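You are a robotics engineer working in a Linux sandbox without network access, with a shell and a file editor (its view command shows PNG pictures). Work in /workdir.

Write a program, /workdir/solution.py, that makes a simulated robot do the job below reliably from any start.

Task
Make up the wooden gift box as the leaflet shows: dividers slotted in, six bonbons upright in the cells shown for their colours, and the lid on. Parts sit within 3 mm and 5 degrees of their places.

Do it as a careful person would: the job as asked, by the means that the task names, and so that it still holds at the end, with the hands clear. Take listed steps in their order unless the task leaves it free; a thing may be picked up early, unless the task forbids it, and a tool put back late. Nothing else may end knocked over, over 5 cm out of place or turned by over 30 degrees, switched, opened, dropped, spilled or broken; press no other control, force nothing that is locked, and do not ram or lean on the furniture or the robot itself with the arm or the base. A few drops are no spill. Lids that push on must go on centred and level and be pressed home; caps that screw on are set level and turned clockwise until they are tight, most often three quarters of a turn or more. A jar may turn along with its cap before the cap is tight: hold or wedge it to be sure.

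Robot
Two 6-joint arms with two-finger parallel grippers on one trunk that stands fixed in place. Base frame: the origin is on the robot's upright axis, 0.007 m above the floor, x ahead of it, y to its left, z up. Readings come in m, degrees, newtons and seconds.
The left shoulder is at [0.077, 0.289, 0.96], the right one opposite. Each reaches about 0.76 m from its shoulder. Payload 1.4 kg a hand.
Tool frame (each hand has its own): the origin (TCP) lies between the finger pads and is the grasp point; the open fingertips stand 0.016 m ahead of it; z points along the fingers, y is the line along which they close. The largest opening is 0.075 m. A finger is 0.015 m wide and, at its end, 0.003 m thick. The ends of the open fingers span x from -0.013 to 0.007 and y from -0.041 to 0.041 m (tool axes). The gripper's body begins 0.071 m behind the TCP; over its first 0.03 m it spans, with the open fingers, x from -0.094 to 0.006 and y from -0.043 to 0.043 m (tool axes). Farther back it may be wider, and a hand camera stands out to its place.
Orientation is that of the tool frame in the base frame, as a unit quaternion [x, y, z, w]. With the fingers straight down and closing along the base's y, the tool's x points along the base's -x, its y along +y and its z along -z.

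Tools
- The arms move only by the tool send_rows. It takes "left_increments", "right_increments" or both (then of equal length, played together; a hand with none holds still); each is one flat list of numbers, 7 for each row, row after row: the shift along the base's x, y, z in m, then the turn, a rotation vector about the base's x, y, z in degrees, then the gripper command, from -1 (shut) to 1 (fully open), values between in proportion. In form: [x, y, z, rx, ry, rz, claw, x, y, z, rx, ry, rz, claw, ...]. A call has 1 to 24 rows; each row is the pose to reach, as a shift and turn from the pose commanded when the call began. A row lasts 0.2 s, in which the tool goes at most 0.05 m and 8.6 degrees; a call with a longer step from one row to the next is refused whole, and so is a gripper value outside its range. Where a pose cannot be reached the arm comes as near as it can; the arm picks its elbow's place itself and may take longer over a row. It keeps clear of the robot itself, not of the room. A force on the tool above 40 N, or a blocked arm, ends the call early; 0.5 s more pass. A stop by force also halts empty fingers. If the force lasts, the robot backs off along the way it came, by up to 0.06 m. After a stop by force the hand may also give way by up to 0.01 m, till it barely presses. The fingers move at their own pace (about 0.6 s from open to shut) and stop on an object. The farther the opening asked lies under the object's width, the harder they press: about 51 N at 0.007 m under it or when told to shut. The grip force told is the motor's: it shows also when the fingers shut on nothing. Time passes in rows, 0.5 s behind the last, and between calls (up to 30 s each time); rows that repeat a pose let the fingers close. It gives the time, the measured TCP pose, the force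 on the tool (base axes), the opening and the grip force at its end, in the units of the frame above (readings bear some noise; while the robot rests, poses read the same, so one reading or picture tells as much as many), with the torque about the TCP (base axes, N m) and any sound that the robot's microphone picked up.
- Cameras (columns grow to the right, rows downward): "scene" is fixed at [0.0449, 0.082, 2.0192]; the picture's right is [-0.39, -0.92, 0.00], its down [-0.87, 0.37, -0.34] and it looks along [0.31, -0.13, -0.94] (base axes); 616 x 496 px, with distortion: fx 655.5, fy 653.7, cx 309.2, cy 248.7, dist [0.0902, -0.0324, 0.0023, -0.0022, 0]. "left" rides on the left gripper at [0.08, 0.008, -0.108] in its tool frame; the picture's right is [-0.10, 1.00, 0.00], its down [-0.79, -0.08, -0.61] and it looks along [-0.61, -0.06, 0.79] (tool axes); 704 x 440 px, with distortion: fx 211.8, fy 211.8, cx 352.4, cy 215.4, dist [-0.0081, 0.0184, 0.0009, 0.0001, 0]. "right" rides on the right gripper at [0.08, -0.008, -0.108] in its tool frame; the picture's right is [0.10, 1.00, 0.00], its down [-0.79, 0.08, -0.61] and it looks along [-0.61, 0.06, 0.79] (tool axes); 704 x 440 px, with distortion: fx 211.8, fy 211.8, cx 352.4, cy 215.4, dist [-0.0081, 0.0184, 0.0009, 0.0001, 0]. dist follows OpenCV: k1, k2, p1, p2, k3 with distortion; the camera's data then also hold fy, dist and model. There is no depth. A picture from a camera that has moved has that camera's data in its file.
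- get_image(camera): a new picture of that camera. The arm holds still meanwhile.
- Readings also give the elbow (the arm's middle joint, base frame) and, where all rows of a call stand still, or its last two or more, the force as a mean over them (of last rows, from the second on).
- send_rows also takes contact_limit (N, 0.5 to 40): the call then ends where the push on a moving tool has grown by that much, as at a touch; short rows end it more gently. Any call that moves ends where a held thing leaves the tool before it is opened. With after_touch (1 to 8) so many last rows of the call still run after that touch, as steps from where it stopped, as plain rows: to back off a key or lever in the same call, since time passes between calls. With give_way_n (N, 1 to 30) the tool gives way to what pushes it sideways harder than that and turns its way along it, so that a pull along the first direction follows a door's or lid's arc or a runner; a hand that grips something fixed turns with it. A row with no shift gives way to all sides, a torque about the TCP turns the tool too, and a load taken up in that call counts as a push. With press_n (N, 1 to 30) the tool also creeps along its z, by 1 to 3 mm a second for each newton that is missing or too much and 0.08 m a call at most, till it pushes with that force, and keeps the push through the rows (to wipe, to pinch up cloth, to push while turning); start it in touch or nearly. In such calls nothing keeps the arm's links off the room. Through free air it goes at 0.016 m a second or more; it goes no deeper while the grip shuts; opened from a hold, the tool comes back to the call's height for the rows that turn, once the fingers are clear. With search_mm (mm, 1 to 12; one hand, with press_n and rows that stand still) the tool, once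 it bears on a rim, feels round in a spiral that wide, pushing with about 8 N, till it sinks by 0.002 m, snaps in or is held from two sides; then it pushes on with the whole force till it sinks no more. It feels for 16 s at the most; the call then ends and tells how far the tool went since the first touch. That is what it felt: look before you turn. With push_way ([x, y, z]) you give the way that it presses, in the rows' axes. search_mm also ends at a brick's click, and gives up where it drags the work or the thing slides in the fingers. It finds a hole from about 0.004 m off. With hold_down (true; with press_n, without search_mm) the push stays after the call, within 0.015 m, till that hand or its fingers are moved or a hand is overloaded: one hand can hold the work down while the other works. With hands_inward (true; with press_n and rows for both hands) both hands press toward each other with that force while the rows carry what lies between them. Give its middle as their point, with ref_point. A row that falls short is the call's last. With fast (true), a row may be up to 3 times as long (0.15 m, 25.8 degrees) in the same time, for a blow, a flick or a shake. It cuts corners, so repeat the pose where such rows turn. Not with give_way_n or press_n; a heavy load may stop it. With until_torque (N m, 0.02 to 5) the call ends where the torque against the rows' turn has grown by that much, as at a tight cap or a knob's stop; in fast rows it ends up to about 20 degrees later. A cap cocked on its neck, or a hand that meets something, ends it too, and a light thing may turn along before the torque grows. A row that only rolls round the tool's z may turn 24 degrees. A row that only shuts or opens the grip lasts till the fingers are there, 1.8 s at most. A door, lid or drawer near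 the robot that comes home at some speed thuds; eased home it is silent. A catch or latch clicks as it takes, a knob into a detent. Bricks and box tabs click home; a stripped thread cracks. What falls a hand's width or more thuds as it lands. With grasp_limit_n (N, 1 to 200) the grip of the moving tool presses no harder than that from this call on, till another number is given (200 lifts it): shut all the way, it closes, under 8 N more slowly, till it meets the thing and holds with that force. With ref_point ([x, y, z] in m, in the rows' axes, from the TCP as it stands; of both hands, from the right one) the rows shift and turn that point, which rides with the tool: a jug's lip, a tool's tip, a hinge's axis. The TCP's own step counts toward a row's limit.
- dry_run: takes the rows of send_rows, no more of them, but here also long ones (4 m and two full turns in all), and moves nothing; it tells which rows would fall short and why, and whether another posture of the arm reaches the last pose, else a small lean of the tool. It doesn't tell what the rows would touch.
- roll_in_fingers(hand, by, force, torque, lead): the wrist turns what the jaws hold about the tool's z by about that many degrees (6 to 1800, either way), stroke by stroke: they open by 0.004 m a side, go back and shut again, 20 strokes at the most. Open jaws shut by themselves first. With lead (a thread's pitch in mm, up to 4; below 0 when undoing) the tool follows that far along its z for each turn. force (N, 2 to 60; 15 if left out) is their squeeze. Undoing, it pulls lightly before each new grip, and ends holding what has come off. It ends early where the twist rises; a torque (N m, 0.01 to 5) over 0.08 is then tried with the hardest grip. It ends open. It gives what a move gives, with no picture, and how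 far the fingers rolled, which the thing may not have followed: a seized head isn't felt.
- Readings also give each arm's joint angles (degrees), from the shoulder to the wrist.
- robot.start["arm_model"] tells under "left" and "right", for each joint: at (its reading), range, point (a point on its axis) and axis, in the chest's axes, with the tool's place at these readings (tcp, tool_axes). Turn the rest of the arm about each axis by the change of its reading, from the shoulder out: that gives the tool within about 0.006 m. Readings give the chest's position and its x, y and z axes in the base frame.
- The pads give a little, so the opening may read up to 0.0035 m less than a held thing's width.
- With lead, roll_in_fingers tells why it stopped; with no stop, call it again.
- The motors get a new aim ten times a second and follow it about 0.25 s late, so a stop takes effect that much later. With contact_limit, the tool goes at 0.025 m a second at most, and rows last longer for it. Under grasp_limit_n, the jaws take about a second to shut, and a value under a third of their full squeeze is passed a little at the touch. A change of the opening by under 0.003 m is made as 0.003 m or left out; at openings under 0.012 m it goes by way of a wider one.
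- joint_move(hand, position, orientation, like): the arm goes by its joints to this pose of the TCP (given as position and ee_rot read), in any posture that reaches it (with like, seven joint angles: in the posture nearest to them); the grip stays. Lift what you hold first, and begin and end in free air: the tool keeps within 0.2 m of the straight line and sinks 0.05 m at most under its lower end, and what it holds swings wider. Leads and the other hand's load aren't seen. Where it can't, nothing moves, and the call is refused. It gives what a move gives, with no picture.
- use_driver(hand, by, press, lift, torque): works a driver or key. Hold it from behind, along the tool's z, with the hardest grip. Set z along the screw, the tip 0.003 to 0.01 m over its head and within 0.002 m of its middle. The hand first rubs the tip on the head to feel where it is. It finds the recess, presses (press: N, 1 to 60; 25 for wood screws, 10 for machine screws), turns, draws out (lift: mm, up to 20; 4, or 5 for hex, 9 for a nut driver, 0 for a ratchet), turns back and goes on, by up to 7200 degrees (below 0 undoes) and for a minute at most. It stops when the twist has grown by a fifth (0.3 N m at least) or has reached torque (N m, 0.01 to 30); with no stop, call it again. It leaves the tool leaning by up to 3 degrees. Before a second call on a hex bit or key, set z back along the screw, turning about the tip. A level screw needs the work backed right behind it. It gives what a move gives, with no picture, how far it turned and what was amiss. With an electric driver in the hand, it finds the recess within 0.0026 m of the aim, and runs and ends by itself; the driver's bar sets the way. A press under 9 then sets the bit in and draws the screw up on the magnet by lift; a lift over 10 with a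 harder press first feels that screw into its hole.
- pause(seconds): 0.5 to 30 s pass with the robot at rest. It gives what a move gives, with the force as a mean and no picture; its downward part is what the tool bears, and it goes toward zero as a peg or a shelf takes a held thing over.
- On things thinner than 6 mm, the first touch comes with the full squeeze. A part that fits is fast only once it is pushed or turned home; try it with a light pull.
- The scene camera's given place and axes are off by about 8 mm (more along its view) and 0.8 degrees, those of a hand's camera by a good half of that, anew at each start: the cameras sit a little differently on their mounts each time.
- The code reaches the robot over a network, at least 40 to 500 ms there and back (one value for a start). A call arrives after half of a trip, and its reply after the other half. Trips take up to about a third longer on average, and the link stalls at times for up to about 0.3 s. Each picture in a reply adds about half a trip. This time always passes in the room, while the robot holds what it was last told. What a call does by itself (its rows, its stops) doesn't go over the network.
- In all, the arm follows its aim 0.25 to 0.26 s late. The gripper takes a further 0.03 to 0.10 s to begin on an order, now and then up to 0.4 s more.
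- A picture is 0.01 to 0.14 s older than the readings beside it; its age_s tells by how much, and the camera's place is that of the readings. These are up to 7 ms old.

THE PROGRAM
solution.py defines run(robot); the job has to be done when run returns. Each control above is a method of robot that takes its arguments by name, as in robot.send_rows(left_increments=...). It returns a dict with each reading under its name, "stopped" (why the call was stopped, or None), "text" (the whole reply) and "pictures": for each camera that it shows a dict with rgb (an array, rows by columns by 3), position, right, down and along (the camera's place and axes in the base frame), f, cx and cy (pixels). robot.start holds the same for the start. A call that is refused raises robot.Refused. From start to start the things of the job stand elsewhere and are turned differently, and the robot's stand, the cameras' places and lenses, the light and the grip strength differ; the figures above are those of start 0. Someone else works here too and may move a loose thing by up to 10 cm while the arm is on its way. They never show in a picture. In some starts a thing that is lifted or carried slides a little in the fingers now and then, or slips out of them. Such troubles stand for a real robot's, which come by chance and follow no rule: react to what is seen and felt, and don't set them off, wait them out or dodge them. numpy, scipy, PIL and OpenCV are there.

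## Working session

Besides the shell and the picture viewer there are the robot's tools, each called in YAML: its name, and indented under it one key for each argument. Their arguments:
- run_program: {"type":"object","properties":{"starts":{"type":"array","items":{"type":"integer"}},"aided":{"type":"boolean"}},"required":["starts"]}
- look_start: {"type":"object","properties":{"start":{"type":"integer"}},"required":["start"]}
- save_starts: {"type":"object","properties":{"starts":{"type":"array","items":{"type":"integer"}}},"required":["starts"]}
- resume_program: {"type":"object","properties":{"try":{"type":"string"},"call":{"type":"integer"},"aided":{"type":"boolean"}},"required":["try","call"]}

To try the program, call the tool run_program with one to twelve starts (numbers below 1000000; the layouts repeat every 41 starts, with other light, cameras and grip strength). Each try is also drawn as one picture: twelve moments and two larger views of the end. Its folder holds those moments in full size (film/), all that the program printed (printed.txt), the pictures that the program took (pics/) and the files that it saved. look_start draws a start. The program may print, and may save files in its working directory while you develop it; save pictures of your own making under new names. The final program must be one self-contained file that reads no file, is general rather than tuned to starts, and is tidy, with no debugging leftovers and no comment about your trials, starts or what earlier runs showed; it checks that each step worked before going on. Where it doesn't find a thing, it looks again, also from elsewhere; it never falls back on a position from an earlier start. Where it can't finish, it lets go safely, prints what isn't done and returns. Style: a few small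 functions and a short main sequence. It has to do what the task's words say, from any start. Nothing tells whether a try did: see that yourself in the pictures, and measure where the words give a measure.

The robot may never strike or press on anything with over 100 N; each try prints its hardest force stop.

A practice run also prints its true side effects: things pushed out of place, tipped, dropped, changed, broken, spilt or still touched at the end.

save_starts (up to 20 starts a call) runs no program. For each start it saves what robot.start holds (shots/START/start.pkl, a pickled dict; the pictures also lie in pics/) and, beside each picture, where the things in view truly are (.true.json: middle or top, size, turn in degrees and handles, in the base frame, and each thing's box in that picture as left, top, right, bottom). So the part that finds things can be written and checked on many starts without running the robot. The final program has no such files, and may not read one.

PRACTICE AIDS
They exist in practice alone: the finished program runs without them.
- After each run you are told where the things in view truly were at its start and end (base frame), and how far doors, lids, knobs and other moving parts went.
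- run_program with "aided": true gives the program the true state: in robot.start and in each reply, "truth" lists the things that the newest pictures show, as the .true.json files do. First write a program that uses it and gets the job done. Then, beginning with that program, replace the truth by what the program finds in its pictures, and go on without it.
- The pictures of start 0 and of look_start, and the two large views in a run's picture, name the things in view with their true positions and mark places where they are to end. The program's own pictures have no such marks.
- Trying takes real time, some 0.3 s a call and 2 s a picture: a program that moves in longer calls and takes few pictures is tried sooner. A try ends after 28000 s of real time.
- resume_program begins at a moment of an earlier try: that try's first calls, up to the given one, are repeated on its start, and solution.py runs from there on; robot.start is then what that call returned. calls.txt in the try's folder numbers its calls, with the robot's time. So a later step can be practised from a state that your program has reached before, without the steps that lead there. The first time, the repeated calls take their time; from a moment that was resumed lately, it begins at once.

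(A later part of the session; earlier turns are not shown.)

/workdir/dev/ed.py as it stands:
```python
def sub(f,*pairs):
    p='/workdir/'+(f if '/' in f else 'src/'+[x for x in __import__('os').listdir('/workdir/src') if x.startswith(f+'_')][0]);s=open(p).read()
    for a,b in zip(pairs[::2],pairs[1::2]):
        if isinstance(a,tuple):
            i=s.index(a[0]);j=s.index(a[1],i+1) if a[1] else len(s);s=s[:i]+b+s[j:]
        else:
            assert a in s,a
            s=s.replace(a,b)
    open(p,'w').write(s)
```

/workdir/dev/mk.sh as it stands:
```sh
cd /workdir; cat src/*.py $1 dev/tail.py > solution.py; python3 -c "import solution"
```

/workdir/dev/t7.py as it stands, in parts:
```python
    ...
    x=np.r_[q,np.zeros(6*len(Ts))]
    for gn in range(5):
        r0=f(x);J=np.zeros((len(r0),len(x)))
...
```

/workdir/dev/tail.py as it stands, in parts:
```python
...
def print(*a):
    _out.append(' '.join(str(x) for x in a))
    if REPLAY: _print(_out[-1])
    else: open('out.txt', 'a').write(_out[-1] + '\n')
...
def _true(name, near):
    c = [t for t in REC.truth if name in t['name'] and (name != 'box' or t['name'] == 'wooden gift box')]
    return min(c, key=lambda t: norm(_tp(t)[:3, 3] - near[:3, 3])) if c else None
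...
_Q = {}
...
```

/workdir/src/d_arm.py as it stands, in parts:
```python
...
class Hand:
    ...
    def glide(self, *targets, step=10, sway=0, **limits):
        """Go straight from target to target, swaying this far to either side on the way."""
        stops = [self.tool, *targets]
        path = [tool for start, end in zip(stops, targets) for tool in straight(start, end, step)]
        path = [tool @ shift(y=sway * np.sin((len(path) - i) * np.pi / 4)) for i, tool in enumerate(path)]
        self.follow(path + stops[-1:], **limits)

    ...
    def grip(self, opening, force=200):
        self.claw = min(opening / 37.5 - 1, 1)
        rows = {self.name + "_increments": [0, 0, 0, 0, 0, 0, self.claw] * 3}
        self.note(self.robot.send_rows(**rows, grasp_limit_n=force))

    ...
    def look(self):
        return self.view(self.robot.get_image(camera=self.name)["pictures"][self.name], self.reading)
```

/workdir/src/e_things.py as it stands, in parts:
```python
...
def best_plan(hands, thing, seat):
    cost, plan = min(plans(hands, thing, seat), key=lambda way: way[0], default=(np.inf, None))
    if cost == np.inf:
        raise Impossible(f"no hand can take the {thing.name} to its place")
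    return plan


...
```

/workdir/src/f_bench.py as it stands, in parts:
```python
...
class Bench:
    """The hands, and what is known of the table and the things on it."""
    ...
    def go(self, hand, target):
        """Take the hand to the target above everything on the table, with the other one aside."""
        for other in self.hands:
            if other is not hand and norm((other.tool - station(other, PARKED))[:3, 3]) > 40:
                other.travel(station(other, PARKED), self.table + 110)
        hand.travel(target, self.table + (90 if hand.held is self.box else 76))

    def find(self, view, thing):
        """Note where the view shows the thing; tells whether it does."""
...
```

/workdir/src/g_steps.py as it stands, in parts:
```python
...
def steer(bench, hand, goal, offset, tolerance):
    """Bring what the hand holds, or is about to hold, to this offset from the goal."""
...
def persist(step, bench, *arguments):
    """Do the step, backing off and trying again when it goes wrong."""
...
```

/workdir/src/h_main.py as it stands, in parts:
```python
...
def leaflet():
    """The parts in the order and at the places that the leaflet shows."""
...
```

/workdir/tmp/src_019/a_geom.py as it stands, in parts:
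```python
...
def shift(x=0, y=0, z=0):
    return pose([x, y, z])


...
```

run_program:
  starts: [44,77]
  aided: true

```text
start 44: the program ran to its end; ended at 333 s after 192 calls; force stops 0; side effects: none; picture: runs/021_start44/film.png
truly, at the start (base frame, m): wooden gift box middle [0.642, 0.003, 0.765], turned -56.0 degrees; long divider middle [0.464, 0.208, 0.766], turned -11.0 degrees; short divider middle [0.456, 0.169, 0.766], turned -11.0 degrees; short divider middle [0.448, 0.13, 0.766], turned -11.0 degrees; brown bonbon middle [0.438, -0.152, 0.762], turned 70.0 degrees; purple bonbon middle [0.493, -0.172, 0.762], turned 70.0 degrees; green bonbon middle [0.473, -0.226, 0.762], turned 70.0 degrees; orange bonbon middle [0.547, -0.191, 0.762], turned 70.0 degrees; pink bonbon middle [0.528, -0.246, 0.762], turned 70.0 degrees; white bonbon middle [0.582, -0.266, 0.762], turned 70.0 degrees; gift box lid middle [0.686, 0.236, 0.759], turned -90.0 degrees; yellow bonbon middle [0.419, -0.207, 0.762], turned 70.0 degrees; slat rack middle [0.456, 0.169, 0.754], turned -101.0 degrees; bonbon dish middle [0.51, -0.209, 0.749], turned -110.0 degrees
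truly, at the end (base frame, m): wooden gift box middle [0.642, 0.003, 0.765], turned -56.0 degrees; long divider middle [0.464, 0.208, 0.766], turned -11.0 degrees; short divider middle [0.456, 0.169, 0.766], turned -11.0 degrees; short divider middle [0.448, 0.13, 0.766], turned -11.0 degrees; brown bonbon middle [0.436, -0.153, 0.762], turned 71.0 degrees; purple bonbon middle [0.49, -0.175, 0.762], turned 72.0 degrees; green bonbon middle [0.473, -0.226, 0.762], turned 70.0 degrees; orange bonbon middle [0.548, -0.191, 0.762], turned 70.0 degrees; pink bonbon middle [0.528, -0.243, 0.762], turned 72.0 degrees; white bonbon middle [0.583, -0.266, 0.762], turned 70.0 degrees; gift box lid middle [0.686, 0.236, 0.759], turned -90.0 degrees; bonbon dish middle [0.51, -0.209, 0.749], turned -110.0 degrees; blue bonbon middle [0.602, -0.211, 0.762], turned 70.0 degrees; yellow bonbon middle [0.419, -0.207, 0.762], turned 70.0 degrees; slat rack middle [0.456, 0.169, 0.754], turned -101.0 degrees; gift box leaflet middle [0.852, -0.076, 0.878], turned -89.0 degrees
25]
EXP pink [-4.3 -0.2 27.1  4.6 27.1  4.7 27.1  4.5] 0.771 0 [0.03, 0.029, 0.025]
END calls 192 pics 68 t 332.5 cpu 12

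start 77: the program ran to its end; ended at 282 s after 170 calls; force stops 3, the hardest at 41 N; side effects: bonbon dark broken; bonbon blueberry broken; picture: runs/021_start77/film.png
truly, at the start (base frame, m): wooden gift box middle [0.414, 0.019, 0.756], turned -95.0 degrees; long divider middle [0.494, 0.287, 0.757], turned 29.0 degrees; short divider middle [0.514, 0.252, 0.757], turned 29.0 degrees; short divider middle [0.533, 0.218, 0.757], turned 29.0 degrees; brown bonbon middle [0.493, -0.136, 0.752], turned 96.0 degrees; purple bonbon middle [0.551, -0.13, 0.752], turned 96.0 degrees; green bonbon middle [0.556, -0.188, 0.752], turned 96.0 degrees; orange bonbon middle [0.608, -0.125, 0.752], turned 96.0 degrees; pink bonbon middle [0.614, -0.182, 0.752], turned 96.0 degrees; white bonbon middle [0.672, -0.177, 0.752], turned 96.0 degrees; gift box lid middle [0.597, 0.019, 0.75], turned -99.0 degrees; slat rack middle [0.514, 0.252, 0.745], turned -61.0 degrees; yellow bonbon middle [0.498, -0.193, 0.752], turned 96.0 degrees
truly, at the end (base frame, m): wooden gift box middle [0.414, 0.019, 0.756], turned -95.0 degrees; long divider middle [0.494, 0.287, 0.757], turned 29.0 degrees; short divider middle [0.514, 0.252, 0.757], turned 29.0 degrees; short divider middle [0.533, 0.218, 0.757], turned 29.0 degrees; brown bonbon middle [0.493, -0.138, 0.752], turned 96.0 degrees; purple bonbon middle [0.553, -0.129, 0.752], turned 96.0 degrees; green bonbon middle [0.558, -0.187, 0.752], turned 95.0 degrees; orange bonbon middle [0.61, -0.124, 0.752], turned 95.0 degrees; pink bonbon middle [0.618, -0.182, 0.752], turned 93.0 degrees; white bonbon middle [0.673, -0.176, 0.752], turned 95.0 degrees; gift box lid middle [0.597, 0.019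, 0.75], turned -99.0 degrees; bonbon dish middle [0.584, -0.155, 0.74], turned -85.0 degrees; blue bonbon middle [0.668, -0.119, 0.752], turned 95.0 degrees; yellow bonbon middle [0.5, -0.192, 0.752], turned 95.0 degrees; slat rack middle [0.514, 0.252, 0.745], turned -61.0 degrees; gift box leaflet middle [0.869, 0.068, 0.868], turned -80.0 degrees
25]
EXP pink [-4.6 -1.6 27.3  6.1 27.3  6.3 27.3  6. ] 0.762 0 [0.03, 0.029, 0.025]
END calls 170 pics 66 t 282.2 cpu 12
```

```bash
cd /workdir && grep -h 'EXP\|Error' runs/021*/out.txt | sed 's/  */ /g'
```

```text
EXP brown [ 2.4 -0.1 27.3 4.6 27.3 4.2 27.3 4.1] 0.772 0 [0.03, 0.029, 0.025]
EXP brown [ 1.9 -0. 27.3 5.1 27.3 4.9 27.3 5. ] 0.772 0 [0.03, 0.029, 0.025]
EXP brown [-1.4 -0.5 27.3 4.1 27.3 4.1 27.3 3.9] 0.774 0 [0.03, 0.029, 0.025]
EXP brown [-2.4 -1. 27.3 4.1 27.3 4.1 27.3 3.9] 0.772 0 [0.03, 0.029, 0.025]
EXP brown [-5.3 -0.1 27.3 5.5 27.3 5.8 27.3 4.8] 0.773 0 [0.03, 0.029, 0.025]
EXP purple [ 3.5 -1. 27.1 4.6 27.1 4.5 27.1 4.4] 0.771 0 [0.03, 0.029, 0.025]
EXP purple [ 0.6 -0.3 27.3 4.7 27.3 4.7 27.3 5.5] 0.773 0 [0.03, 0.029, 0.025]
EXP purple [-0. 0.2 27.3 4.6 27.1 4.9 27.1 4.7] 0.771 0 [0.03, 0.029, 0.025]
EXP purple [-2.4 -2.1 27.3 4.8 27.3 4.4 27.3 4.7] 0.77 0 [0.03, 0.029, 0.025]
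EXP purple [-5.4 -0.9 27.3 5.3 27.3 5. 27.3 5.4] 0.772 0 [0.03, 0.029, 0.025]
EXP pink [ 3.2 -0.5 27.3 3.9 27.3 4. 27.3 4. ] 0.771 0 [0.03, 0.029, 0.025]
EXP pink [ 1.3 -0.7 27.3 4.6 27.3 4.5 27.3 4.8] 0.771 0 [0.03, 0.029, 0.025]
EXP pink [-1.4 -0.4 26.9 6.2 26.9 5.4 26.9 6.3] 0.77 0 [0.03, 0.029, 0.025]
EXP pink [-2.2 -1.7 27.1 4.9 27.1 5.1 27.1 5.1] 0.771 0 [0.03, 0.029, 0.025]
EXP pink [-4.3 -0.2 27.1 4.6 27.1 4.7 27.1 4.5] 0.771 0 [0.03, 0.029, 0.025]
EXP brown [ 3.2 -1.3 27.1 5.8 27.1 5.9 27.1 6.1] 0.763 0 [0.03, 0.029, 0.025]
EXP brown [ 0.2 -1.4 26.2 0.1 26.2 0.1 26.2 0. ] 0.752 0 [0.03, 0.029, 0.025]
EXP the right hand was stopped: stopped in row 9 (right hand): the force on the tool passed its limit at 41 N (the readings are from after the stop); the commanded pose is now the measured one
EXP the right hand was stopped: stopped in row 3 (right hand): the force on the tool passed its limit at 41 N (the readings are from after the stop); the commanded pose is now the measured one
EXP the right hand was stopped: stopped in row 9 (right hand): the force on the tool passed its limit at 41 N (the readings are from after the stop); the commanded pose is now the measured one
EXP the purple bonbon is not where it was
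EXP the purple bonbon is not where it was
EXP the hand does not come into line with the purple bonbon
EXP purple [-3. -0.9 26.9 7.1 26.9 7.2 26.9 7.3] 0.76 1 [0.03, 0.029, 0.025]
EXP the right hand was stopped: stopped in row 6 (right hand): the held thing left the tool; the commanded pose is now the measured one
EXP the hand does not come into line with the purple bonbon
EXP pink [ 3.1 -1.2 28.3 2. 28.3 2.2 28.3 2.3] 0.764 0 [0.03, 0.029, 0.025]
EXP pink [ 1.6 -1.1 27.3 5.2 27.3 5.3 27.3 5.4] 0.759 0 [0.03, 0.029, 0.025]
EXP pink [-1.8 -1.6 27.3 4.7 27.3 4.5 27.3 4.9] 0.761 0 [0.03, 0.029, 0.025]
EXP pink [-3.1 -2.9 27.3 6.6 27.3 6.2 27.3 6.5] 0.764 0 [0.03, 0.029, 0.025]
EXP pink [-4.6 -1.6 27.3 6.1 27.3 6.3 27.3 6. ] 0.762 0 [0.03, 0.029, 0.025]
```

```bash
cd /workdir/dev && cat > x1.py <<'E'

def run(robot):
    bench = Bench(robot, leaflet())
    persist(survey, bench)
    for name, sets in (('white', [(27.8, 1, 44), (27.8, 3, 44), (27.4, 1, 44), (27.4, 3, 44), (27.0, 1, 44), (27.0, 2, 44), (27, 1, 32)]), ('pink', [(0, 1, 32), (0, 1, 44), (26.2, 1, 44)])):
        part = [p for p in bench.parts if name in p.name][0]
        plan = best_plan(bench.hands, part, part.pose)
        hand = plan.hand; hand.hold, hand.grasp = plan.hold, inv(plan.hold.tool); _Q['facing'] = plan.facing
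        hand.grip(44)
        bench.go(hand, part.pose @ shift(z=24) @ plan.facing @ plan.hold.tool)
        bench.find(hand.look(), part)
        steer(bench, hand, part, plan.facing, (2, 2, 2, 3, 3, 3))
        for claw, limit, wide in sets:
            o = []
            for i in range(6):
                hand.grip(wide, 200)
                hand.grip(claw, limit); o.append('%.1f/%.1f' % (hand.opening, hand.squeeze))
            low = hand.tool
            try: hand.glide(shift(z=12) @ low, shift(z=2) @ low, shift(z=12) @ low, step=14)
            except Trouble: o.append('LEFT')
            hand.look(); t = _true(name, part.pose)
            print('EXP', claw, limit, wide, *o, '-> %.1f/%.1f' % (hand.opening, hand.squeeze), t['centre'][2], t['tilt'])
            hand.glide(low, step=4); hand.grip(44, 3)
        hand.glide(shift(z=45) @ hand.tool)
E
cd ..; sh dev/mk.sh dev/x1.py
```

```text
(no output)
```

run_program:
  starts: [57,77,62]
  aided: true

```text
start 57: the program ran to its end; ended at 383 s after 198 calls; force stops 0; side effects: none; picture: runs/022_start57/film.png
truly, at the start (base frame, m): wooden gift box middle [0.322, 0.149, 0.758], turned -138.0 degrees; long divider middle [0.229, 0.348, 0.759], turned 16.0 degrees; short divider middle [0.239, 0.309, 0.759], turned 16.0 degrees; short divider middle [0.25, 0.271, 0.759], turned 16.0 degrees; brown bonbon middle [0.311, -0.008, 0.754], turned 98.0 degrees; purple bonbon middle [0.368, 0.0, 0.754], turned 98.0 degrees; green bonbon middle [0.376, -0.057, 0.754], turned 98.0 degrees; orange bonbon middle [0.426, 0.008, 0.754], turned 98.0 degrees; pink bonbon middle [0.433, -0.05, 0.754], turned 98.0 degrees; white bonbon middle [0.491, -0.042, 0.754], turned 98.0 degrees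; gift box lid middle [0.485, 0.333, 0.752], turned -104.0 degrees; slat rack middle [0.239, 0.309, 0.747], turned -74.0 degrees; blue bonbon middle [0.483, 0.015, 0.754], turned 98.0 degrees; yellow bonbon middle [0.318, -0.065, 0.754], turned 98.0 degrees; bonbon dish middle [0.401, -0.025, 0.742], turned -82.0 degrees; gift box leaflet middle [0.704, 0.177, 0.87], turned -86.0 degrees
truly, at the end (base frame, m): wooden gift box middle [0.322, 0.149, 0.758], turned -138.0 degrees; long divider middle [0.229, 0.348, 0.759], turned 16.0 degrees; short divider middle [0.239, 0.309, 0.759], turned 16.0 degrees; short divider middle [0.25, 0.271, 0.759], turned 16.0 degrees; brown bonbon middle [0.311, -0.008, 0.754], turned 98.0 degrees; purple bonbon middle [0.368, 0.0, 0.754], turned 98.0 degrees; green bonbon middle [0.376, -0.057, 0.754], turned 98.0 degrees; orange bonbon middle [0.426, 0.008, 0.754], turned 98.0 degrees; pink bonbon middle [0.434, -0.051, 0.754], turned 98.0 degrees; white bonbon middle [0.49, -0.042, 0.754], turned 99.0 degrees; gift box lid middle [0.485, 0.333, 0.752], turned -104.0 degrees; bonbon dish middle [0.401, -0.025, 0.742], turned -82.0 degrees; blue bonbon middle [0.483, 0.015, 0.754], turned 98.0 degrees; yellow bonbon middle [0.318, -0.065, 0.754], turned 98.0 degrees; slat rack middle [0.239, 0.309, 0.747], turned -74.0 degrees; gift box leaflet middle [0.704, 0.177, 0.87], turned -86.0 degrees
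26.2 1 44 26.8/5.3 26.8/5.2 26.8/4.7 26.8/5.1 26.8/5.2 26.8/4.8 -> 26.8/5.9 0.761 0
END calls 198 pics 26 t 383.0 cpu 13

start 77: the program ran to its end; ended at 89 s after 39 calls; force stops 0; side effects: none; picture: runs/022_start77/film.png
truly, at the start (base frame, m): wooden gift box middle [0.414, 0.019, 0.756], turned -95.0 degrees; long divider middle [0.494, 0.287, 0.757], turned 29.0 degrees; short divider middle [0.514, 0.252, 0.757], turned 29.0 degrees; short divider middle [0.533, 0.218, 0.757], turned 29.0 degrees; brown bonbon middle [0.493, -0.136, 0.752], turned 96.0 degrees; purple bonbon middle [0.551, -0.13, 0.752], turned 96.0 degrees; green bonbon middle [0.556, -0.188, 0.752], turned 96.0 degrees; orange bonbon middle [0.608, -0.125, 0.752], turned 96.0 degrees; pink bonbon middle [0.614, -0.182, 0.752], turned 96.0 degrees; white bonbon middle [0.672, -0.177, 0.752], turned 96.0 degrees; gift box lid middle [0.597, 0.019, 0.75], turned -99.0 degrees; slat rack middle [0.514, 0.252, 0.745], turned -61.0 degrees; yellow bonbon middle [0.498, -0.193, 0.752], turned 96.0 degrees
truly, at the end (base frame, m): wooden gift box middle [0.414, 0.019, 0.756], turned -95.0 degrees; long divider middle [0.494, 0.287, 0.757], turned 29.0 degrees; short divider middle [0.514, 0.252, 0.757], turned 29.0 degrees; short divider middle [0.533, 0.218, 0.757], turned 29.0 degrees; brown bonbon middle [0.493, -0.136, 0.752], turned 96.0 degrees; purple bonbon middle [0.551, -0.13, 0.752], turned 96.0 degrees; green bonbon middle [0.556, -0.188, 0.752], turned 96.0 degrees; orange bonbon middle [0.608, -0.125, 0.752], turned 96.0 degrees; pink bonbon middle [0.614, -0.182, 0.752], turned 96.0 degrees; white bonbon middle [0.672, -0.177, 0.752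], turned 96.0 degrees; gift box lid middle [0.597, 0.019, 0.75], turned -99.0 degrees; blue bonbon middle [0.666, -0.119, 0.752], turned 96.0 degrees; bonbon dish middle [0.582, -0.156, 0.74], turned -84.0 degrees; yellow bonbon middle [0.498, -0.193, 0.752], turned 96.0 degrees; gift box leaflet middle [0.869, 0.068, 0.868], turned -80.0 degrees; slat rack middle [0.514, 0.252, 0.745], turned -61.0 degrees
l.name}")
<run_path>.Trouble: the hand does not come into line with the white bonbon

END calls 39 pics 18 t 88.7 cpu 10

start 62: the program ran to its end; ended at 410 s after 194 calls; force stops 0; side effects: bonbon strawberry broken; bonbon vanilla broken; picture: runs/022_start62/film.png
truly, at the start (base frame, m): wooden gift box middle [0.373, 0.094, 0.769], turned 37.0 degrees; long divider middle [0.317, 0.327, 0.77], turned 3.0 degrees; short divider middle [0.319, 0.287, 0.77], turned 3.0 degrees; short divider middle [0.322, 0.247, 0.77], turned 3.0 degrees; brown bonbon middle [0.235, -0.054, 0.766], turned 90.0 degrees; purple bonbon middle [0.293, -0.055, 0.766], turned 90.0 degrees; green bonbon middle [0.292, -0.113, 0.766], turned 90.0 degrees; orange bonbon middle [0.351, -0.055, 0.766], turned 90.0 degrees; pink bonbon middle [0.35, -0.113, 0.766], turned 90.0 degrees; white bonbon middle [0.408, -0.113, 0.766], turned 90.0 degrees; gift box lid middle [0.5, 0.276, 0.764], turned -90.0 degrees; yellow bonbon middle [0.234, -0.112, 0.766], turned 90.0 degrees; slat rack middle [0.319, 0.287, 0.758], turned -87.0 degrees; bonbon dish middle [0.322, -0.084, 0.753], turned -90.0 degrees; blue bonbon middle [0.409, -0.055, 0.766], turned 90.0 degrees; gift box leaflet middle [0.696, 0.055, 0.882], turned -83.0 degrees
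truly, at the end (base frame, m): wooden gift box middle [0.373, 0.094, 0.769], turned 37.0 degrees; long divider middle [0.317, 0.327, 0.77], turned 3.0 degrees; short divider middle [0.319, 0.287, 0.77], turned 3.0 degrees; short divider middle [0.322, 0.247, 0.77], turned 3.0 degrees; brown bonbon middle [0.235, -0.055, 0.766], turned 89.0 degrees; purple bonbon middle [0.293, -0.056, 0.766], turned 89.0 degrees; green bonbon middle [0.292, -0.114, 0.766], turned 89.0 degrees; orange bonbon middle [0.351, -0.057, 0.766], turned 89.0 degrees; pink bonbon middle [0.349, -0.115, 0.766], turned 90.0 degrees; white bonbon middle [0.408, -0.123, 0.766], turned 95.0 degrees; gift box lid middle [0.5, 0.276, 0.764], turned -90.0 degrees; bonbon dish middle [0.322, -0.085, 0.753], turned -91.0 degrees; blue bonbon middle [0.409, -0.057, 0.766], turned 89.0 degrees; yellow bonbon middle [0.234, -0.113, 0.766], turned 89.0 degrees; slat rack middle [0.319, 0.287, 0.758], turned -87.0 degrees; gift box leaflet middle [0.696, 0.055, 0.882], turned -83.0 degrees
26.2 1 44 26.6/4.5 28.1/1.6 28.1/0.5 26.3/0.6 25.2/0.1 26.3/0.0 -> 26.3/0.0 0.766 0
END calls 194 pics 24 t 409.5 cpu 14
```

```bash
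cd /workdir && grep -h 'EXP\|Error' runs/022*/out.txt | sed 's/  */ /g'
```

```text
EXP 27.8 1 44 26.8/9.4 29.0/0.5 29.1/0.7 26.8/8.7 29.0/0.7 28.3/2.0 -> 28.3/2.5 0.762 0
EXP 27.8 3 44 27.4/5.8 27.4/5.5 27.1/6.9 27.3/5.7 27.4/5.1 27.4/5.3 -> 27.4/4.9 0.761 0
EXP 27.4 1 44 27.4/5.3 27.4/5.6 27.4/5.2 27.4/5.3 28.6/1.3 29.0/0.6 -> 29.0/1.1 0.763 0
EXP 27.4 3 44 27.1/6.5 27.4/5.7 27.0/7.3 27.3/6.2 27.4/4.6 27.4/5.2 -> 27.4/5.4 0.763 0
EXP 27.0 1 44 28.6/1.4 28.8/1.0 29.0/0.4 28.3/1.8 27.4/4.9 27.4/5.0 -> 27.4/5.1 0.763 0
EXP 27.0 2 44 28.6/1.0 27.1/6.5 27.3/6.2 27.4/5.4 27.4/5.5 27.4/5.2 -> 27.4/5.1 0.765 0
EXP 27 1 32 28.5/0.7 28.1/2.6 28.3/2.1 28.5/0.9 27.3/4.6 28.5/1.2 -> 28.5/1.2 0.764 0
EXP 0 1 32 28.8/1.1 28.2/2.4 26.7/5.9 28.1/1.8 26.8/5.5 28.1/1.3 -> 28.1/1.1 0.762 0
EXP 0 1 44 27.0/4.0 27.0/4.8 28.2/1.3 27.1/4.3 26.8/4.9 26.8/5.1 -> 26.8/5.0 0.762 0
EXP 26.2 1 44 26.8/5.3 26.8/5.2 26.8/4.7 26.8/5.1 26.8/5.2 26.8/4.8 -> 26.8/5.9 0.761 0
EXP 27.8 1 44 26.6/8.7 28.9/0.5 28.5/2.6 27.4/4.7 28.9/0.9 28.1/2.3 -> 28.1/2.2 0.774 0
EXP 27.8 3 44 27.4/0.1 28.5/0.0 28.5/0.1 26.3/0.1 26.3/0.0 28.5/0.0 -> 28.5/0.1 0.766 0
EXP 27.4 1 44 26.3/0.1 25.5/0.6 25.5/0.1 25.5/0.1 25.5/0.0 25.5/0.0 -> 25.5/0.0 0.766 0
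EXP 27.4 3 44 25.5/0.0 27.8/0.0 27.8/0.0 27.8/0.1 27.8/0.0 27.8/0.1 -> 27.8/0.0 0.766 0
EXP 27.0 1 44 25.5/0.0 25.9/0.0 25.2/0.8 26.3/0.0 26.6/0.1 26.6/0.0 -> 26.6/0.1 0.766 0
EXP 27.0 2 44 25.5/0.0 26.6/0.1 26.6/0.1 25.9/0.0 25.9/0.1 25.9/0.0 -> 25.9/0.1 0.766 0
EXP 27 1 32 25.2/1.3 25.2/0.1 26.3/0.1 25.2/0.0 25.2/0.1 26.3/0.0 -> 26.3/0.0 0.766 0
EXP 0 1 32 28.5/1.5 28.9/1.4 28.9/0.5 28.5/2.3 28.9/1.2 28.1/2.9 -> 28.1/2.7 0.774 0
EXP 0 1 44 28.5/1.5 28.9/1.2 28.1/2.5 26.3/15.5 27.8/1.4 27.0/5.0 -> 27.0/4.2 0.775 0
EXP 26.2 1 44 26.6/4.5 28.1/1.6 28.1/0.5 26.3/0.6 25.2/0.1 26.3/0.0 -> 26.3/0.0 0.766 0
```

```bash
cd /workdir && dev/s 022_start77 20 40 | cut -c1-100; cd dev; python3 - <<'E'
from ed import sub
sub('dev/x1.py',("    for name, sets in","        part = "),"    for name, sets in (('purple', [(28.6, 200, 44), (28.2, 200, 33), (28.2, 200, 44)]), ('green', [(27.8, 200, 33), (27.8, 200, 44), (27.4, 200, 33)])):\n","range(6)","range(5)")
E
cd ..; sh dev/mk.sh dev/x1.py
```

```text
 SURVEY #22 table 733.5 [array([2.4, 0.5, -0.3, 1.2, -2.4, -1.2]), array([0.2, -0.6, 0.1, -4.1, -0.0
 #27 white bonbon [-6.7 -1.3 3.4 0.2 0.1 -0.1] q 0.74 F [0 -1 0] z 7.8
 #29 white bonbon [3.1 0.4 -2.9 0.1 0.3 -0.6] q 0.74 F [2 1 0] z 9.9
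 #31 white bonbon [-4.0 -1.6 -1.1 -0.1 0.2 -0.5] q 0.74 F [2 1 0] z 9.1
 #33 white bonbon [5.6 0.8 0.2 -0.2 -0.0 -0.2] q 0.76 F [-5 -1 1] z 10.4
 #35 white bonbon [-6.9 -2.2 2.8 -0.0 0.2 0.0] q 0.77 F [2 -1 0] z 7.9
 #37 white bonbon [2.1 0.1 -4.4 -0.1 0.6 -0.0] q 0.79 F [4 1 -1] z 10.7
 #39 white bonbon [4.4 0.6 2.7 -0.1 0.1 -0.1] q 0.80 F [-1 0 1] z 10.3
<run_path>.Trouble: the hand does not come into line with the white bonbon
END calls 39 pics 18 t 88.7 cpu 10
```

run_program:
  starts: [57,77,62]
  aided: true

```text
start 57: the program ran to its end; ended at 247 s after 122 calls; force stops 0; side effects: bonbon blueberry broken; bonbon matcha broken; picture: runs/023_start57/film.png
truly, at the start (base frame, m): wooden gift box middle [0.322, 0.149, 0.758], turned -138.0 degrees; long divider middle [0.229, 0.348, 0.759], turned 16.0 degrees; short divider middle [0.239, 0.309, 0.759], turned 16.0 degrees; short divider middle [0.25, 0.271, 0.759], turned 16.0 degrees; brown bonbon middle [0.311, -0.008, 0.754], turned 98.0 degrees; purple bonbon middle [0.368, 0.0, 0.754], turned 98.0 degrees; green bonbon middle [0.376, -0.057, 0.754], turned 98.0 degrees; orange bonbon middle [0.426, 0.008, 0.754], turned 98.0 degrees; pink bonbon middle [0.433, -0.05, 0.754], turned 98.0 degrees; white bonbon middle [0.491, -0.042, 0.754], turned 98.0 degrees; gift box lid middle [0.485, 0.333, 0.752], turned -104.0 degrees; slat rack middle [0.239, 0.309, 0.747], turned -74.0 degrees; blue bonbon middle [0.483, 0.015, 0.754], turned 98.0 degrees; yellow bonbon middle [0.318, -0.065, 0.754], turned 98.0 degrees; bonbon dish middle [0.401, -0.025, 0.742], turned -82.0 degrees; gift box leaflet middle [0.704, 0.177, 0.87], turned -86.0 degrees
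truly, at the end (base frame, m): wooden gift box middle [0.322, 0.149, 0.758], turned -138.0 degrees; long divider middle [0.229, 0.348, 0.759], turned 16.0 degrees; short divider middle [0.239, 0.309, 0.759], turned 16.0 degrees; short divider middle [0.25, 0.271, 0.759], turned 16.0 degrees; brown bonbon middle [0.311, -0.008, 0.754], turned 98.0 degrees; purple bonbon middle [0.368, -0.001, 0.754], turned 97.0 degrees; green bonbon middle [0.376, -0.058, 0.754], turned 97.0 degrees; orange bonbon middle [0.426, 0.008, 0.754], turned 98.0 degrees; pink bonbon middle [0.433, -0.05, 0.754], turned 98.0 degrees; white bonbon middle [0.491, -0.042, 0.754], turned 98.0 degrees; gift box lid middle [0.485, 0.333, 0.752], turned -104.0 degrees; yellow bonbon middle [0.318, -0.065, 0.754], turned 98.0 degrees; bonbon dish middle [0.401, -0.025, 0.742], turned -82.0 degrees; blue bonbon middle [0.483, 0.015, 0.754], turned 98.0 degrees; slat rack middle [0.239, 0.309, 0.747], turned -74.0 degrees; gift box leaflet middle [0.704, 0.177, 0.87], turned -86.0 degrees
 0
EXP 27.4 200 33 27.4/1.1 27.6/1.5 27.8/0.7 27.8/0.1 27.8/0.0 -> 27.8/0.1 0.754 0
END calls 122 pics 20 t 247.2 cpu 13

start 77: the program ran to its end; ended at 69 s after 27 calls; force stops 0; side effects: none; picture: runs/023_start77/film.png
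truly, at the start (base frame, m): wooden gift box middle [0.414, 0.019, 0.756], turned -95.0 degrees; long divider middle [0.494, 0.287, 0.757], turned 29.0 degrees; short divider middle [0.514, 0.252, 0.757], turned 29.0 degrees; short divider middle [0.533, 0.218, 0.757], turned 29.0 degrees; brown bonbon middle [0.493, -0.136, 0.752], turned 96.0 degrees; purple bonbon middle [0.551, -0.13, 0.752], turned 96.0 degrees; green bonbon middle [0.556, -0.188, 0.752], turned 96.0 degrees; orange bonbon middle [0.608, -0.125, 0.752], turned 96.0 degrees; pink bonbon middle [0.614, -0.182, 0.752], turned 96.0 degrees; white bonbon middle [0.672, -0.177, 0.752], turned 96.0 degrees; gift box lid middle [0.597, 0.019, 0.75], turned -99.0 degrees; slat rack middle [0.514, 0.252, 0.745], turned -61.0 degrees; yellow bonbon middle [0.498, -0.193, 0.752], turned 96.0 degrees
truly, at the end (base frame, m): wooden gift box middle [0.414, 0.019, 0.756], turned -95.0 degrees; short divider middle [0.514, 0.252, 0.757], turned 29.0 degrees; short divider middle [0.533, 0.218, 0.757], turned 29.0 degrees; brown bonbon middle [0.493, -0.136, 0.752], turned 96.0 degrees; purple bonbon middle [0.551, -0.13, 0.752], turned 96.0 degrees; green bonbon middle [0.556, -0.188, 0.752], turned 96.0 degrees; orange bonbon middle [0.608, -0.125, 0.752], turned 96.0 degrees; pink bonbon middle [0.614, -0.182, 0.752], turned 96.0 degrees; white bonbon middle [0.672, -0.177, 0.752], turned 96.0 degrees; gift box lid middle [0.597, 0.019, 0.75], turned -99.0 degrees; bonbon dish middle [0.582, -0.156, 0.74], turned -84.0 degrees; yellow bonbon middle [0.498, -0.193, 0.752], turned 96.0 degrees; blue bonbon middle [0.666, -0.119, 0.752], turned 96.0 degrees; slat rack middle [0.514, 0.252, 0.745],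 turned -61.0 degrees; gift box leaflet middle [0.869, 0.068, 0.868], turned -80.0 degrees
.name}")
<run_path>.Trouble: the hand does not come into line with the purple bonbon

END calls 27 pics 12 t 68.8 cpu 11

start 62: the program ran to its end; ended at 257 s after 124 calls; force stops 0; side effects: bonbon blueberry broken; bonbon matcha broken; picture: runs/023_start62/film.png
truly, at the start (base frame, m): wooden gift box middle [0.373, 0.094, 0.769], turned 37.0 degrees; long divider middle [0.317, 0.327, 0.77], turned 3.0 degrees; short divider middle [0.319, 0.287, 0.77], turned 3.0 degrees; short divider middle [0.322, 0.247, 0.77], turned 3.0 degrees; brown bonbon middle [0.235, -0.054, 0.766], turned 90.0 degrees; purple bonbon middle [0.293, -0.055, 0.766], turned 90.0 degrees; green bonbon middle [0.292, -0.113, 0.766], turned 90.0 degrees; orange bonbon middle [0.351, -0.055, 0.766], turned 90.0 degrees; pink bonbon middle [0.35, -0.113, 0.766], turned 90.0 degrees; white bonbon middle [0.408, -0.113, 0.766], turned 90.0 degrees; gift box lid middle [0.5, 0.276, 0.764], turned -90.0 degrees; yellow bonbon middle [0.234, -0.112, 0.766], turned 90.0 degrees; slat rack middle [0.319, 0.287, 0.758], turned -87.0 degrees; bonbon dish middle [0.322, -0.084, 0.753], turned -90.0 degrees; blue bonbon middle [0.409, -0.055, 0.766], turned 90.0 degrees; gift box leaflet middle [0.696, 0.055, 0.882], turned -83.0 degrees
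truly, at the end (base frame, m): wooden gift box middle [0.373, 0.094, 0.769], turned 37.0 degrees; long divider middle [0.317, 0.327, 0.77], turned 3.0 degrees; short divider middle [0.319, 0.287, 0.77], turned 3.0 degrees; short divider middle [0.322, 0.247, 0.77], turned 3.0 degrees; brown bonbon middle [0.235, -0.054, 0.766], turned 90.0 degrees; purple bonbon middle [0.293, -0.056, 0.766], turned 90.0 degrees; green bonbon middle [0.292, -0.112, 0.766], turned 90.0 degrees; orange bonbon middle [0.351, -0.055, 0.766], turned 90.0 degrees; pink bonbon middle [0.35, -0.113, 0.766], turned 90.0 degrees; white bonbon middle [0.408, -0.113, 0.766], turned 90.0 degrees; gift box lid middle [0.5, 0.276, 0.764], turned -90.0 degrees; yellow bonbon middle [0.234, -0.112, 0.766], turned 90.0 degrees; bonbon dish middle [0.322, -0.084, 0.753], turned -90.0 degrees; blue bonbon middle [0.409, -0.055, 0.766], turned 90.0 degrees; slat rack middle [0.319, 0.287, 0.758], turned -87.0 degrees; gift box leaflet middle [0.696, 0.055, 0.882], turned -83.0 degrees
 0
EXP 27.4 200 33 27.0/8.4 27.8/4.4 27.4/6.9 27.4/7.2 27.8/0.0 -> 27.8/0.0 0.766 1
END calls 124 pics 22 t 256.7 cpu 13
```

```bash
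cd /workdir && grep -h 'EXP\|Error' runs/023*/out.txt | sed 's/  */ /g'
```

```text
EXP 28.6 200 44 28.5/0.0 28.5/0.1 28.5/0.1 28.5/0.1 28.5/0.0 -> 28.5/0.1 0.754 0
EXP 28.2 200 33 28.5/0.2 28.5/0.1 28.5/0.0 28.5/0.0 28.5/0.1 -> 28.5/0.1 0.754 0
EXP 28.2 200 44 28.5/0.0 28.5/0.1 28.5/0.1 28.5/0.0 28.5/0.0 -> 28.5/0.1 0.754 0
EXP 27.8 200 33 27.1/7.3 27.1/7.2 27.3/6.6 27.3/6.4 27.3/6.4 -> 27.3/6.6 0.764 0
EXP 27.8 200 44 27.1/7.2 27.3/6.7 27.1/7.3 27.1/7.7 27.1/7.2 -> 27.1/6.9 0.764 0
EXP 27.4 200 33 27.4/1.1 27.6/1.5 27.8/0.7 27.8/0.1 27.8/0.0 -> 27.8/0.1 0.754 0
EXP 28.6 200 44 27.4/5.9 28.9/1.8 28.5/0.0 28.5/0.0 28.5/0.0 -> 28.5/0.1 0.766 0
EXP 28.2 200 33 28.5/0.0 28.5/0.0 28.5/0.1 28.5/0.2 28.5/0.1 -> 28.5/0.0 0.766 0
EXP 28.2 200 44 28.5/0.1 28.5/0.2 28.5/0.1 28.5/0.0 28.5/0.1 -> 28.5/0.2 0.766 0
EXP 27.8 200 33 28.1/3.6 27.0/6.7 27.0/7.3 27.4/6.0 27.0/6.4 -> 27.0/6.5 0.774 0
EXP 27.8 200 44 27.4/6.3 27.4/6.0 27.4/6.4 27.0/7.0 27.4/6.4 -> 27.4/6.4 0.775 0
EXP 27.4 200 33 27.0/8.4 27.8/4.4 27.4/6.9 27.4/7.2 27.8/0.0 -> 27.8/0.0 0.766 1
```

```bash
cd /workdir && wc -l src/*.py && cat src/a_geom.py src/d_arm.py
```

```text
   86 src/a_geom.py
  167 src/b_shapes.py
  242 src/c_vision.py
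  157 src/d_arm.py
   69 src/e_things.py
  163 src/f_bench.py
  400 src/g_steps.py
   31 src/h_main.py
 1315 total
"""Make up the bonbon gift box: dividers in, six bonbons in their cells, lid on.

Lengths are in mm, angles in degrees, and a pose is a 4 x 4 matrix. The arms' readings are too
rough for these fits, so each part is steered by the hand's camera: the outlines of the part, of
the box and of the fingers are fitted to its pictures.
"""
from collections import namedtuple
from contextlib import suppress
from copy import copy
from functools import cached_property, partial
from itertools import product

import cv2
import numpy as np
from numpy.linalg import inv, norm
from scipy.optimize import least_squares
from scipy.spatial.transform import Rotation


class Trouble(Exception):
    """A step did not go as planned, but may be tried again."""


class Impossible(Exception):
    """The job cannot be finished."""


# ------------------------------------------------------------------------------------- poses

def pose(position, axes=np.eye(3)):
    position = np.asarray(position, float)
    result = np.zeros(position.shape[:-1] + (4, 4))
    result[..., :3, :3], result[..., :3, 3], result[..., 3, 3] = axes, position, 1
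    return result


def displaced(offsets):
    """The poses for rows of three shifts and a rotation vector."""
    offsets = np.array(offsets, float)
    return pose(offsets[..., :3], Rotation.from_rotvec(offsets[..., 3:], degrees=True).as_matrix())


def offsets_of(frame):
    return np.r_[frame[:3, 3], Rotation.from_matrix(frame[:3, :3]).as_rotvec(degrees=True)]


def shift(x=0, y=0, z=0):
    return pose([x, y, z])


def turn(x=0, y=0, z=0, about=(0, 0, 0)):
    return displaced([*about, x, y, z]) @ pose(-np.array(about))


def moved(frames, points):
    return np.asarray(points, float) @ frames[..., :3, :3].swapaxes(-1, -2) + frames[..., None, :3, 3]


def heading(frame):
    return np.degrees(np.arctan2(-frame[0, 1], frame[1, 1]))


def lean(frame):
    return np.degrees(np.arccos(np.clip(frame[2, 2], -1, 1)))


def levelled(frame):
    return pose(frame[:3, 3]) @ turn(z=heading(frame))


def wrapped(angle):
    return (angle + 180) % 360 - 180


def dot(a, b):
    return (a * b).sum(-1, keepdims=True)


def unit(vectors):
    return vectors / (norm(vectors, axis=-1, keepdims=True) + 1e-9)


def grid(*ranges):
    return np.stack(np.meshgrid(*ranges, indexing="ij"), -1).reshape(-1, len(ranges)).astype(float)


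# -------------------------------------------------------------------------------------- arms

UP = np.array([0.0, 0, 1])
DOWN = turn(y=180)
GENTLY = 3      # newtons of grip on a bonbon


def hand_pose(x, y, z, yaw=0, tilt=0):
    """The tool pose whose fingertips reach down to this point, turned and leaning back."""
    height = z + 6 * abs(np.sin(np.radians(tilt)))
    return shift(x, y, height) @ turn(z=yaw) @ turn(y=-tilt) @ DOWN @ shift(z=-TIP)


def posture(side, tools):
    """A point on each of the arm's six joint axes, and those axes, at these tool poses."""
    x, z = tools[..., :3, 0], tools[..., :3, 2]
    wrist = tools[..., :3, 3] - 43.8 * x - 166.2 * z
    foot = np.broadcast_to([60.0, 300 * side, 960], wrist.shape)
    out = unit((wrist - foot) * [1, 1, 0])
    across = np.cross(UP, out)
    down = unit(z - dot(z, across) * across)
    shoulder, cuff = foot + 20 * out, wrist - 74 * down
    way = unit(cuff - shoulder)
    span = dot(cuff - shoulder, way)
    ahead = np.minimum((span ** 2 + 264 ** 2 - 252.2 ** 2) / (2 * span), 264)
    elbow = shoulder + ahead * way + np.sqrt(264 ** 2 - ahead ** 2) * np.cross(way, across)
    return ([foot, shoulder, elbow, cuff, wrist, wrist],
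            [np.cross(out, across), across, across, across, np.cross(down, across), z])


def slack(side, tools):
    """How far these tool poses lie inside the arm's limits, in mm or degrees."""
    (_, shoulder, elbow, cuff, _, _), (_, across, _, _, _, z) = posture(side, tools)
    down = unit(z - dot(z, across) * across)
    bend = np.arccos(np.clip(dot(unit(cuff - elbow), down), -1, 1))
    roll = np.arctan2(dot(tools[..., :3, 0], across), dot(tools[..., :3, 1], across))
    ahead, _, high = np.split(moved(tools, [(80, 0, -108)])[..., 0, :], 3, -1)
    off_body = np.maximum(ahead - 185, np.minimum(ahead - 140, high - 866))     # of the camera
    return np.concatenate([510 - norm(cuff - shoulder, axis=-1, keepdims=True), off_body,
                           99 - np.degrees(bend), 112 - abs(np.degrees(roll))], -1).min(-1)


def skewing(side, tools, errors):
    """The motion of the tool that these errors of the joints' angles make."""
    motion = np.eye(4)
    for point, axis, error in zip(*posture(side, tools), errors):
        motion = motion @ displaced(np.concatenate([point, axis * error], -1)) @ pose(-point)
    return motion


def eased(count):
    return (1 - np.cos(np.linspace(0, np.pi, int(np.ceil(count * np.pi / 2)) + 2)[1:])) / 2


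def straight(start, end, step):
    """Poses from start to end, setting off and arriving gently, at most `step` apart."""
    change = offsets_of(inv(start) @ end)
    shares = eased(max(norm(change[:3]) / step, norm(change[3:]) / min(step / 2, 7)))
    return list(start @ displaced(shares[:, None] * change))


def swing(side, start, end):
    """Poses from start to end that turn the hand the way round that its wrist allows."""
    def values(tool):
        across = posture(side, tool)[1][1]
        facing = np.degrees(np.arctan2(-across[0], across[1]))
        yaw, *rest = Rotation.from_matrix((tool @ DOWN)[:3, :3]).as_euler("ZYX", degrees=True)
        return np.r_[tool[:3, 3], facing + wrapped(yaw - facing), rest]

    change = values(end) - values(start)
    rows = values(start) + eased(max(norm(change[:3]) / 40, abs(change[3:]).sum() / 7))[:, None] * change
    return list(pose(rows[:, :3], Rotation.from_euler("ZYX", rows[:, 3:], degrees=True).as_matrix()) @ DOWN)


class Hand:
    """One arm with its gripper and camera."""

    def __init__(self, robot, name, side):
        self.robot, self.name, self.side = robot, name, side
        self.errors, self.cast, self.claw, self.spread = np.zeros(6), 0, 1.0, 75
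        self.held, self.hold, self.grasp, self.taken_at = None, None, np.eye(4), None
        self.note(robot.start)
        self.command, self.sag = self.reading, np.zeros(3)
        self.mount = inv(self.reading) @ camera_pose(robot.start["pictures"][name])

    def note(self, reply):
        axes = Rotation.from_quat(reply[self.name + "_ee_rot"]).as_matrix()
        self.reading = pose(np.array(reply[self.name + "_position"]) * 1000, axes)
        self.opening = reply[self.name + "_gripper_width"] * 1000
        self.squeeze = reply[self.name + "_grip_force"]

    @property
    def tool(self):
        return skewing(self.side, self.reading, self.errors) @ self.reading

    def follow(self, path, **limits):
        """Take the tool through these poses, allowing for the joints' errors and their sag."""
        aims = path = np.array(path)
        for _ in range(4):
            aims = inv(skewing(self.side, aims, self.errors)) @ path
        for some in np.array_split(pose(-self.sag) @ aims, (len(aims) + 23) // 24):
            turns = Rotation.from_matrix((some @ inv(self.command))[:, :3, :3]).as_rotvec(degrees=True)
            rows = np.c_[(some - self.command)[:, :3, 3] / 1000, turns, [self.claw] * len(some)]
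            reply = self.robot.send_rows(**{self.name + "_increments": rows.ravel().tolist()}, **limits)
            self.note(reply)
            self.command = self.reading if reply["stopped"] or "out of reach" in reply["text"] else some[-1]
            if reply["stopped"]:
                raise Trouble(f"the {self.name} hand was stopped: {reply['stopped']}")

    def allow_for_lag(self, share):
        self.sag += share * np.clip((self.reading - self.command)[:3, 3] - self.sag, -5, 5)

    def glide(self, *targets, step=10, sway=0, **limits):
        """Go straight from target to target, swaying this far to either side on the way."""
        stops = [self.tool, *targets]
        path = [tool for start, end in zip(stops, targets) for tool in straight(start, end, step)]
        path = [tool @ shift(y=sway * np.sin((len(path) - i) * np.pi / 4)) for i, tool in enumerate(path)]
        self.follow(path + stops[-1:], **limits)

    def settle(self, target):
        """Come down on the target from above: the joints' friction then acts alike each time."""
        self.glide(shift(z=7) @ target, target, step=3)
        self.allow_for_lag(0.8)

    def press(self, force):
        """Push straight down with about this many newtons, and ease off again."""
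        with suppress(Trouble):
            self.glide(shift(z=-20) @ self.tool, step=2, contact_limit=force)
        self.glide(shift(z=-2) @ self.tool)

    def travel(self, target, height):
        """Go to the target, with the tool no lower than this height on the way across."""
        start, end = (shift(z=max(0, height - p[2, 3])) @ p for p in (self.tool, target))
        self.follow(straight(self.tool, start, 15) + swing(self.side, start, end)
                    + straight(end, target, 15) + [target])
        self.allow_for_lag(0.4)

    def grip(self, opening, force=200):
        self.claw = min(opening / 37.5 - 1, 1)
        rows = {self.name + "_increments": [0, 0, 0, 0, 0, 0, self.claw] * 3}
        self.note(self.robot.send_rows(**rows, grasp_limit_n=force))

    def close_on(self, thing):
        """Shut the fingers; on a bonbon, both their force and their travel are limited."""
        self.grip(*((self.hold.width - 2.2, GENTLY) if thing.round else (0, 200)))

    def is_gripping(self):
        return self.squeeze > 1.5 and abs(self.opening + 0.9 - self.hold.width) < 1 + self.hold.width / 10

    def view(self, picture, reading):
        tool = skewing(self.side, reading, self.errors) @ reading
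        return View(picture, tool @ self.mount, self.cast).without(tool, gripper_hulls(self.opening))

    def look(self):
        return self.view(self.robot.get_image(camera=self.name)["pictures"][self.name], self.reading)
```

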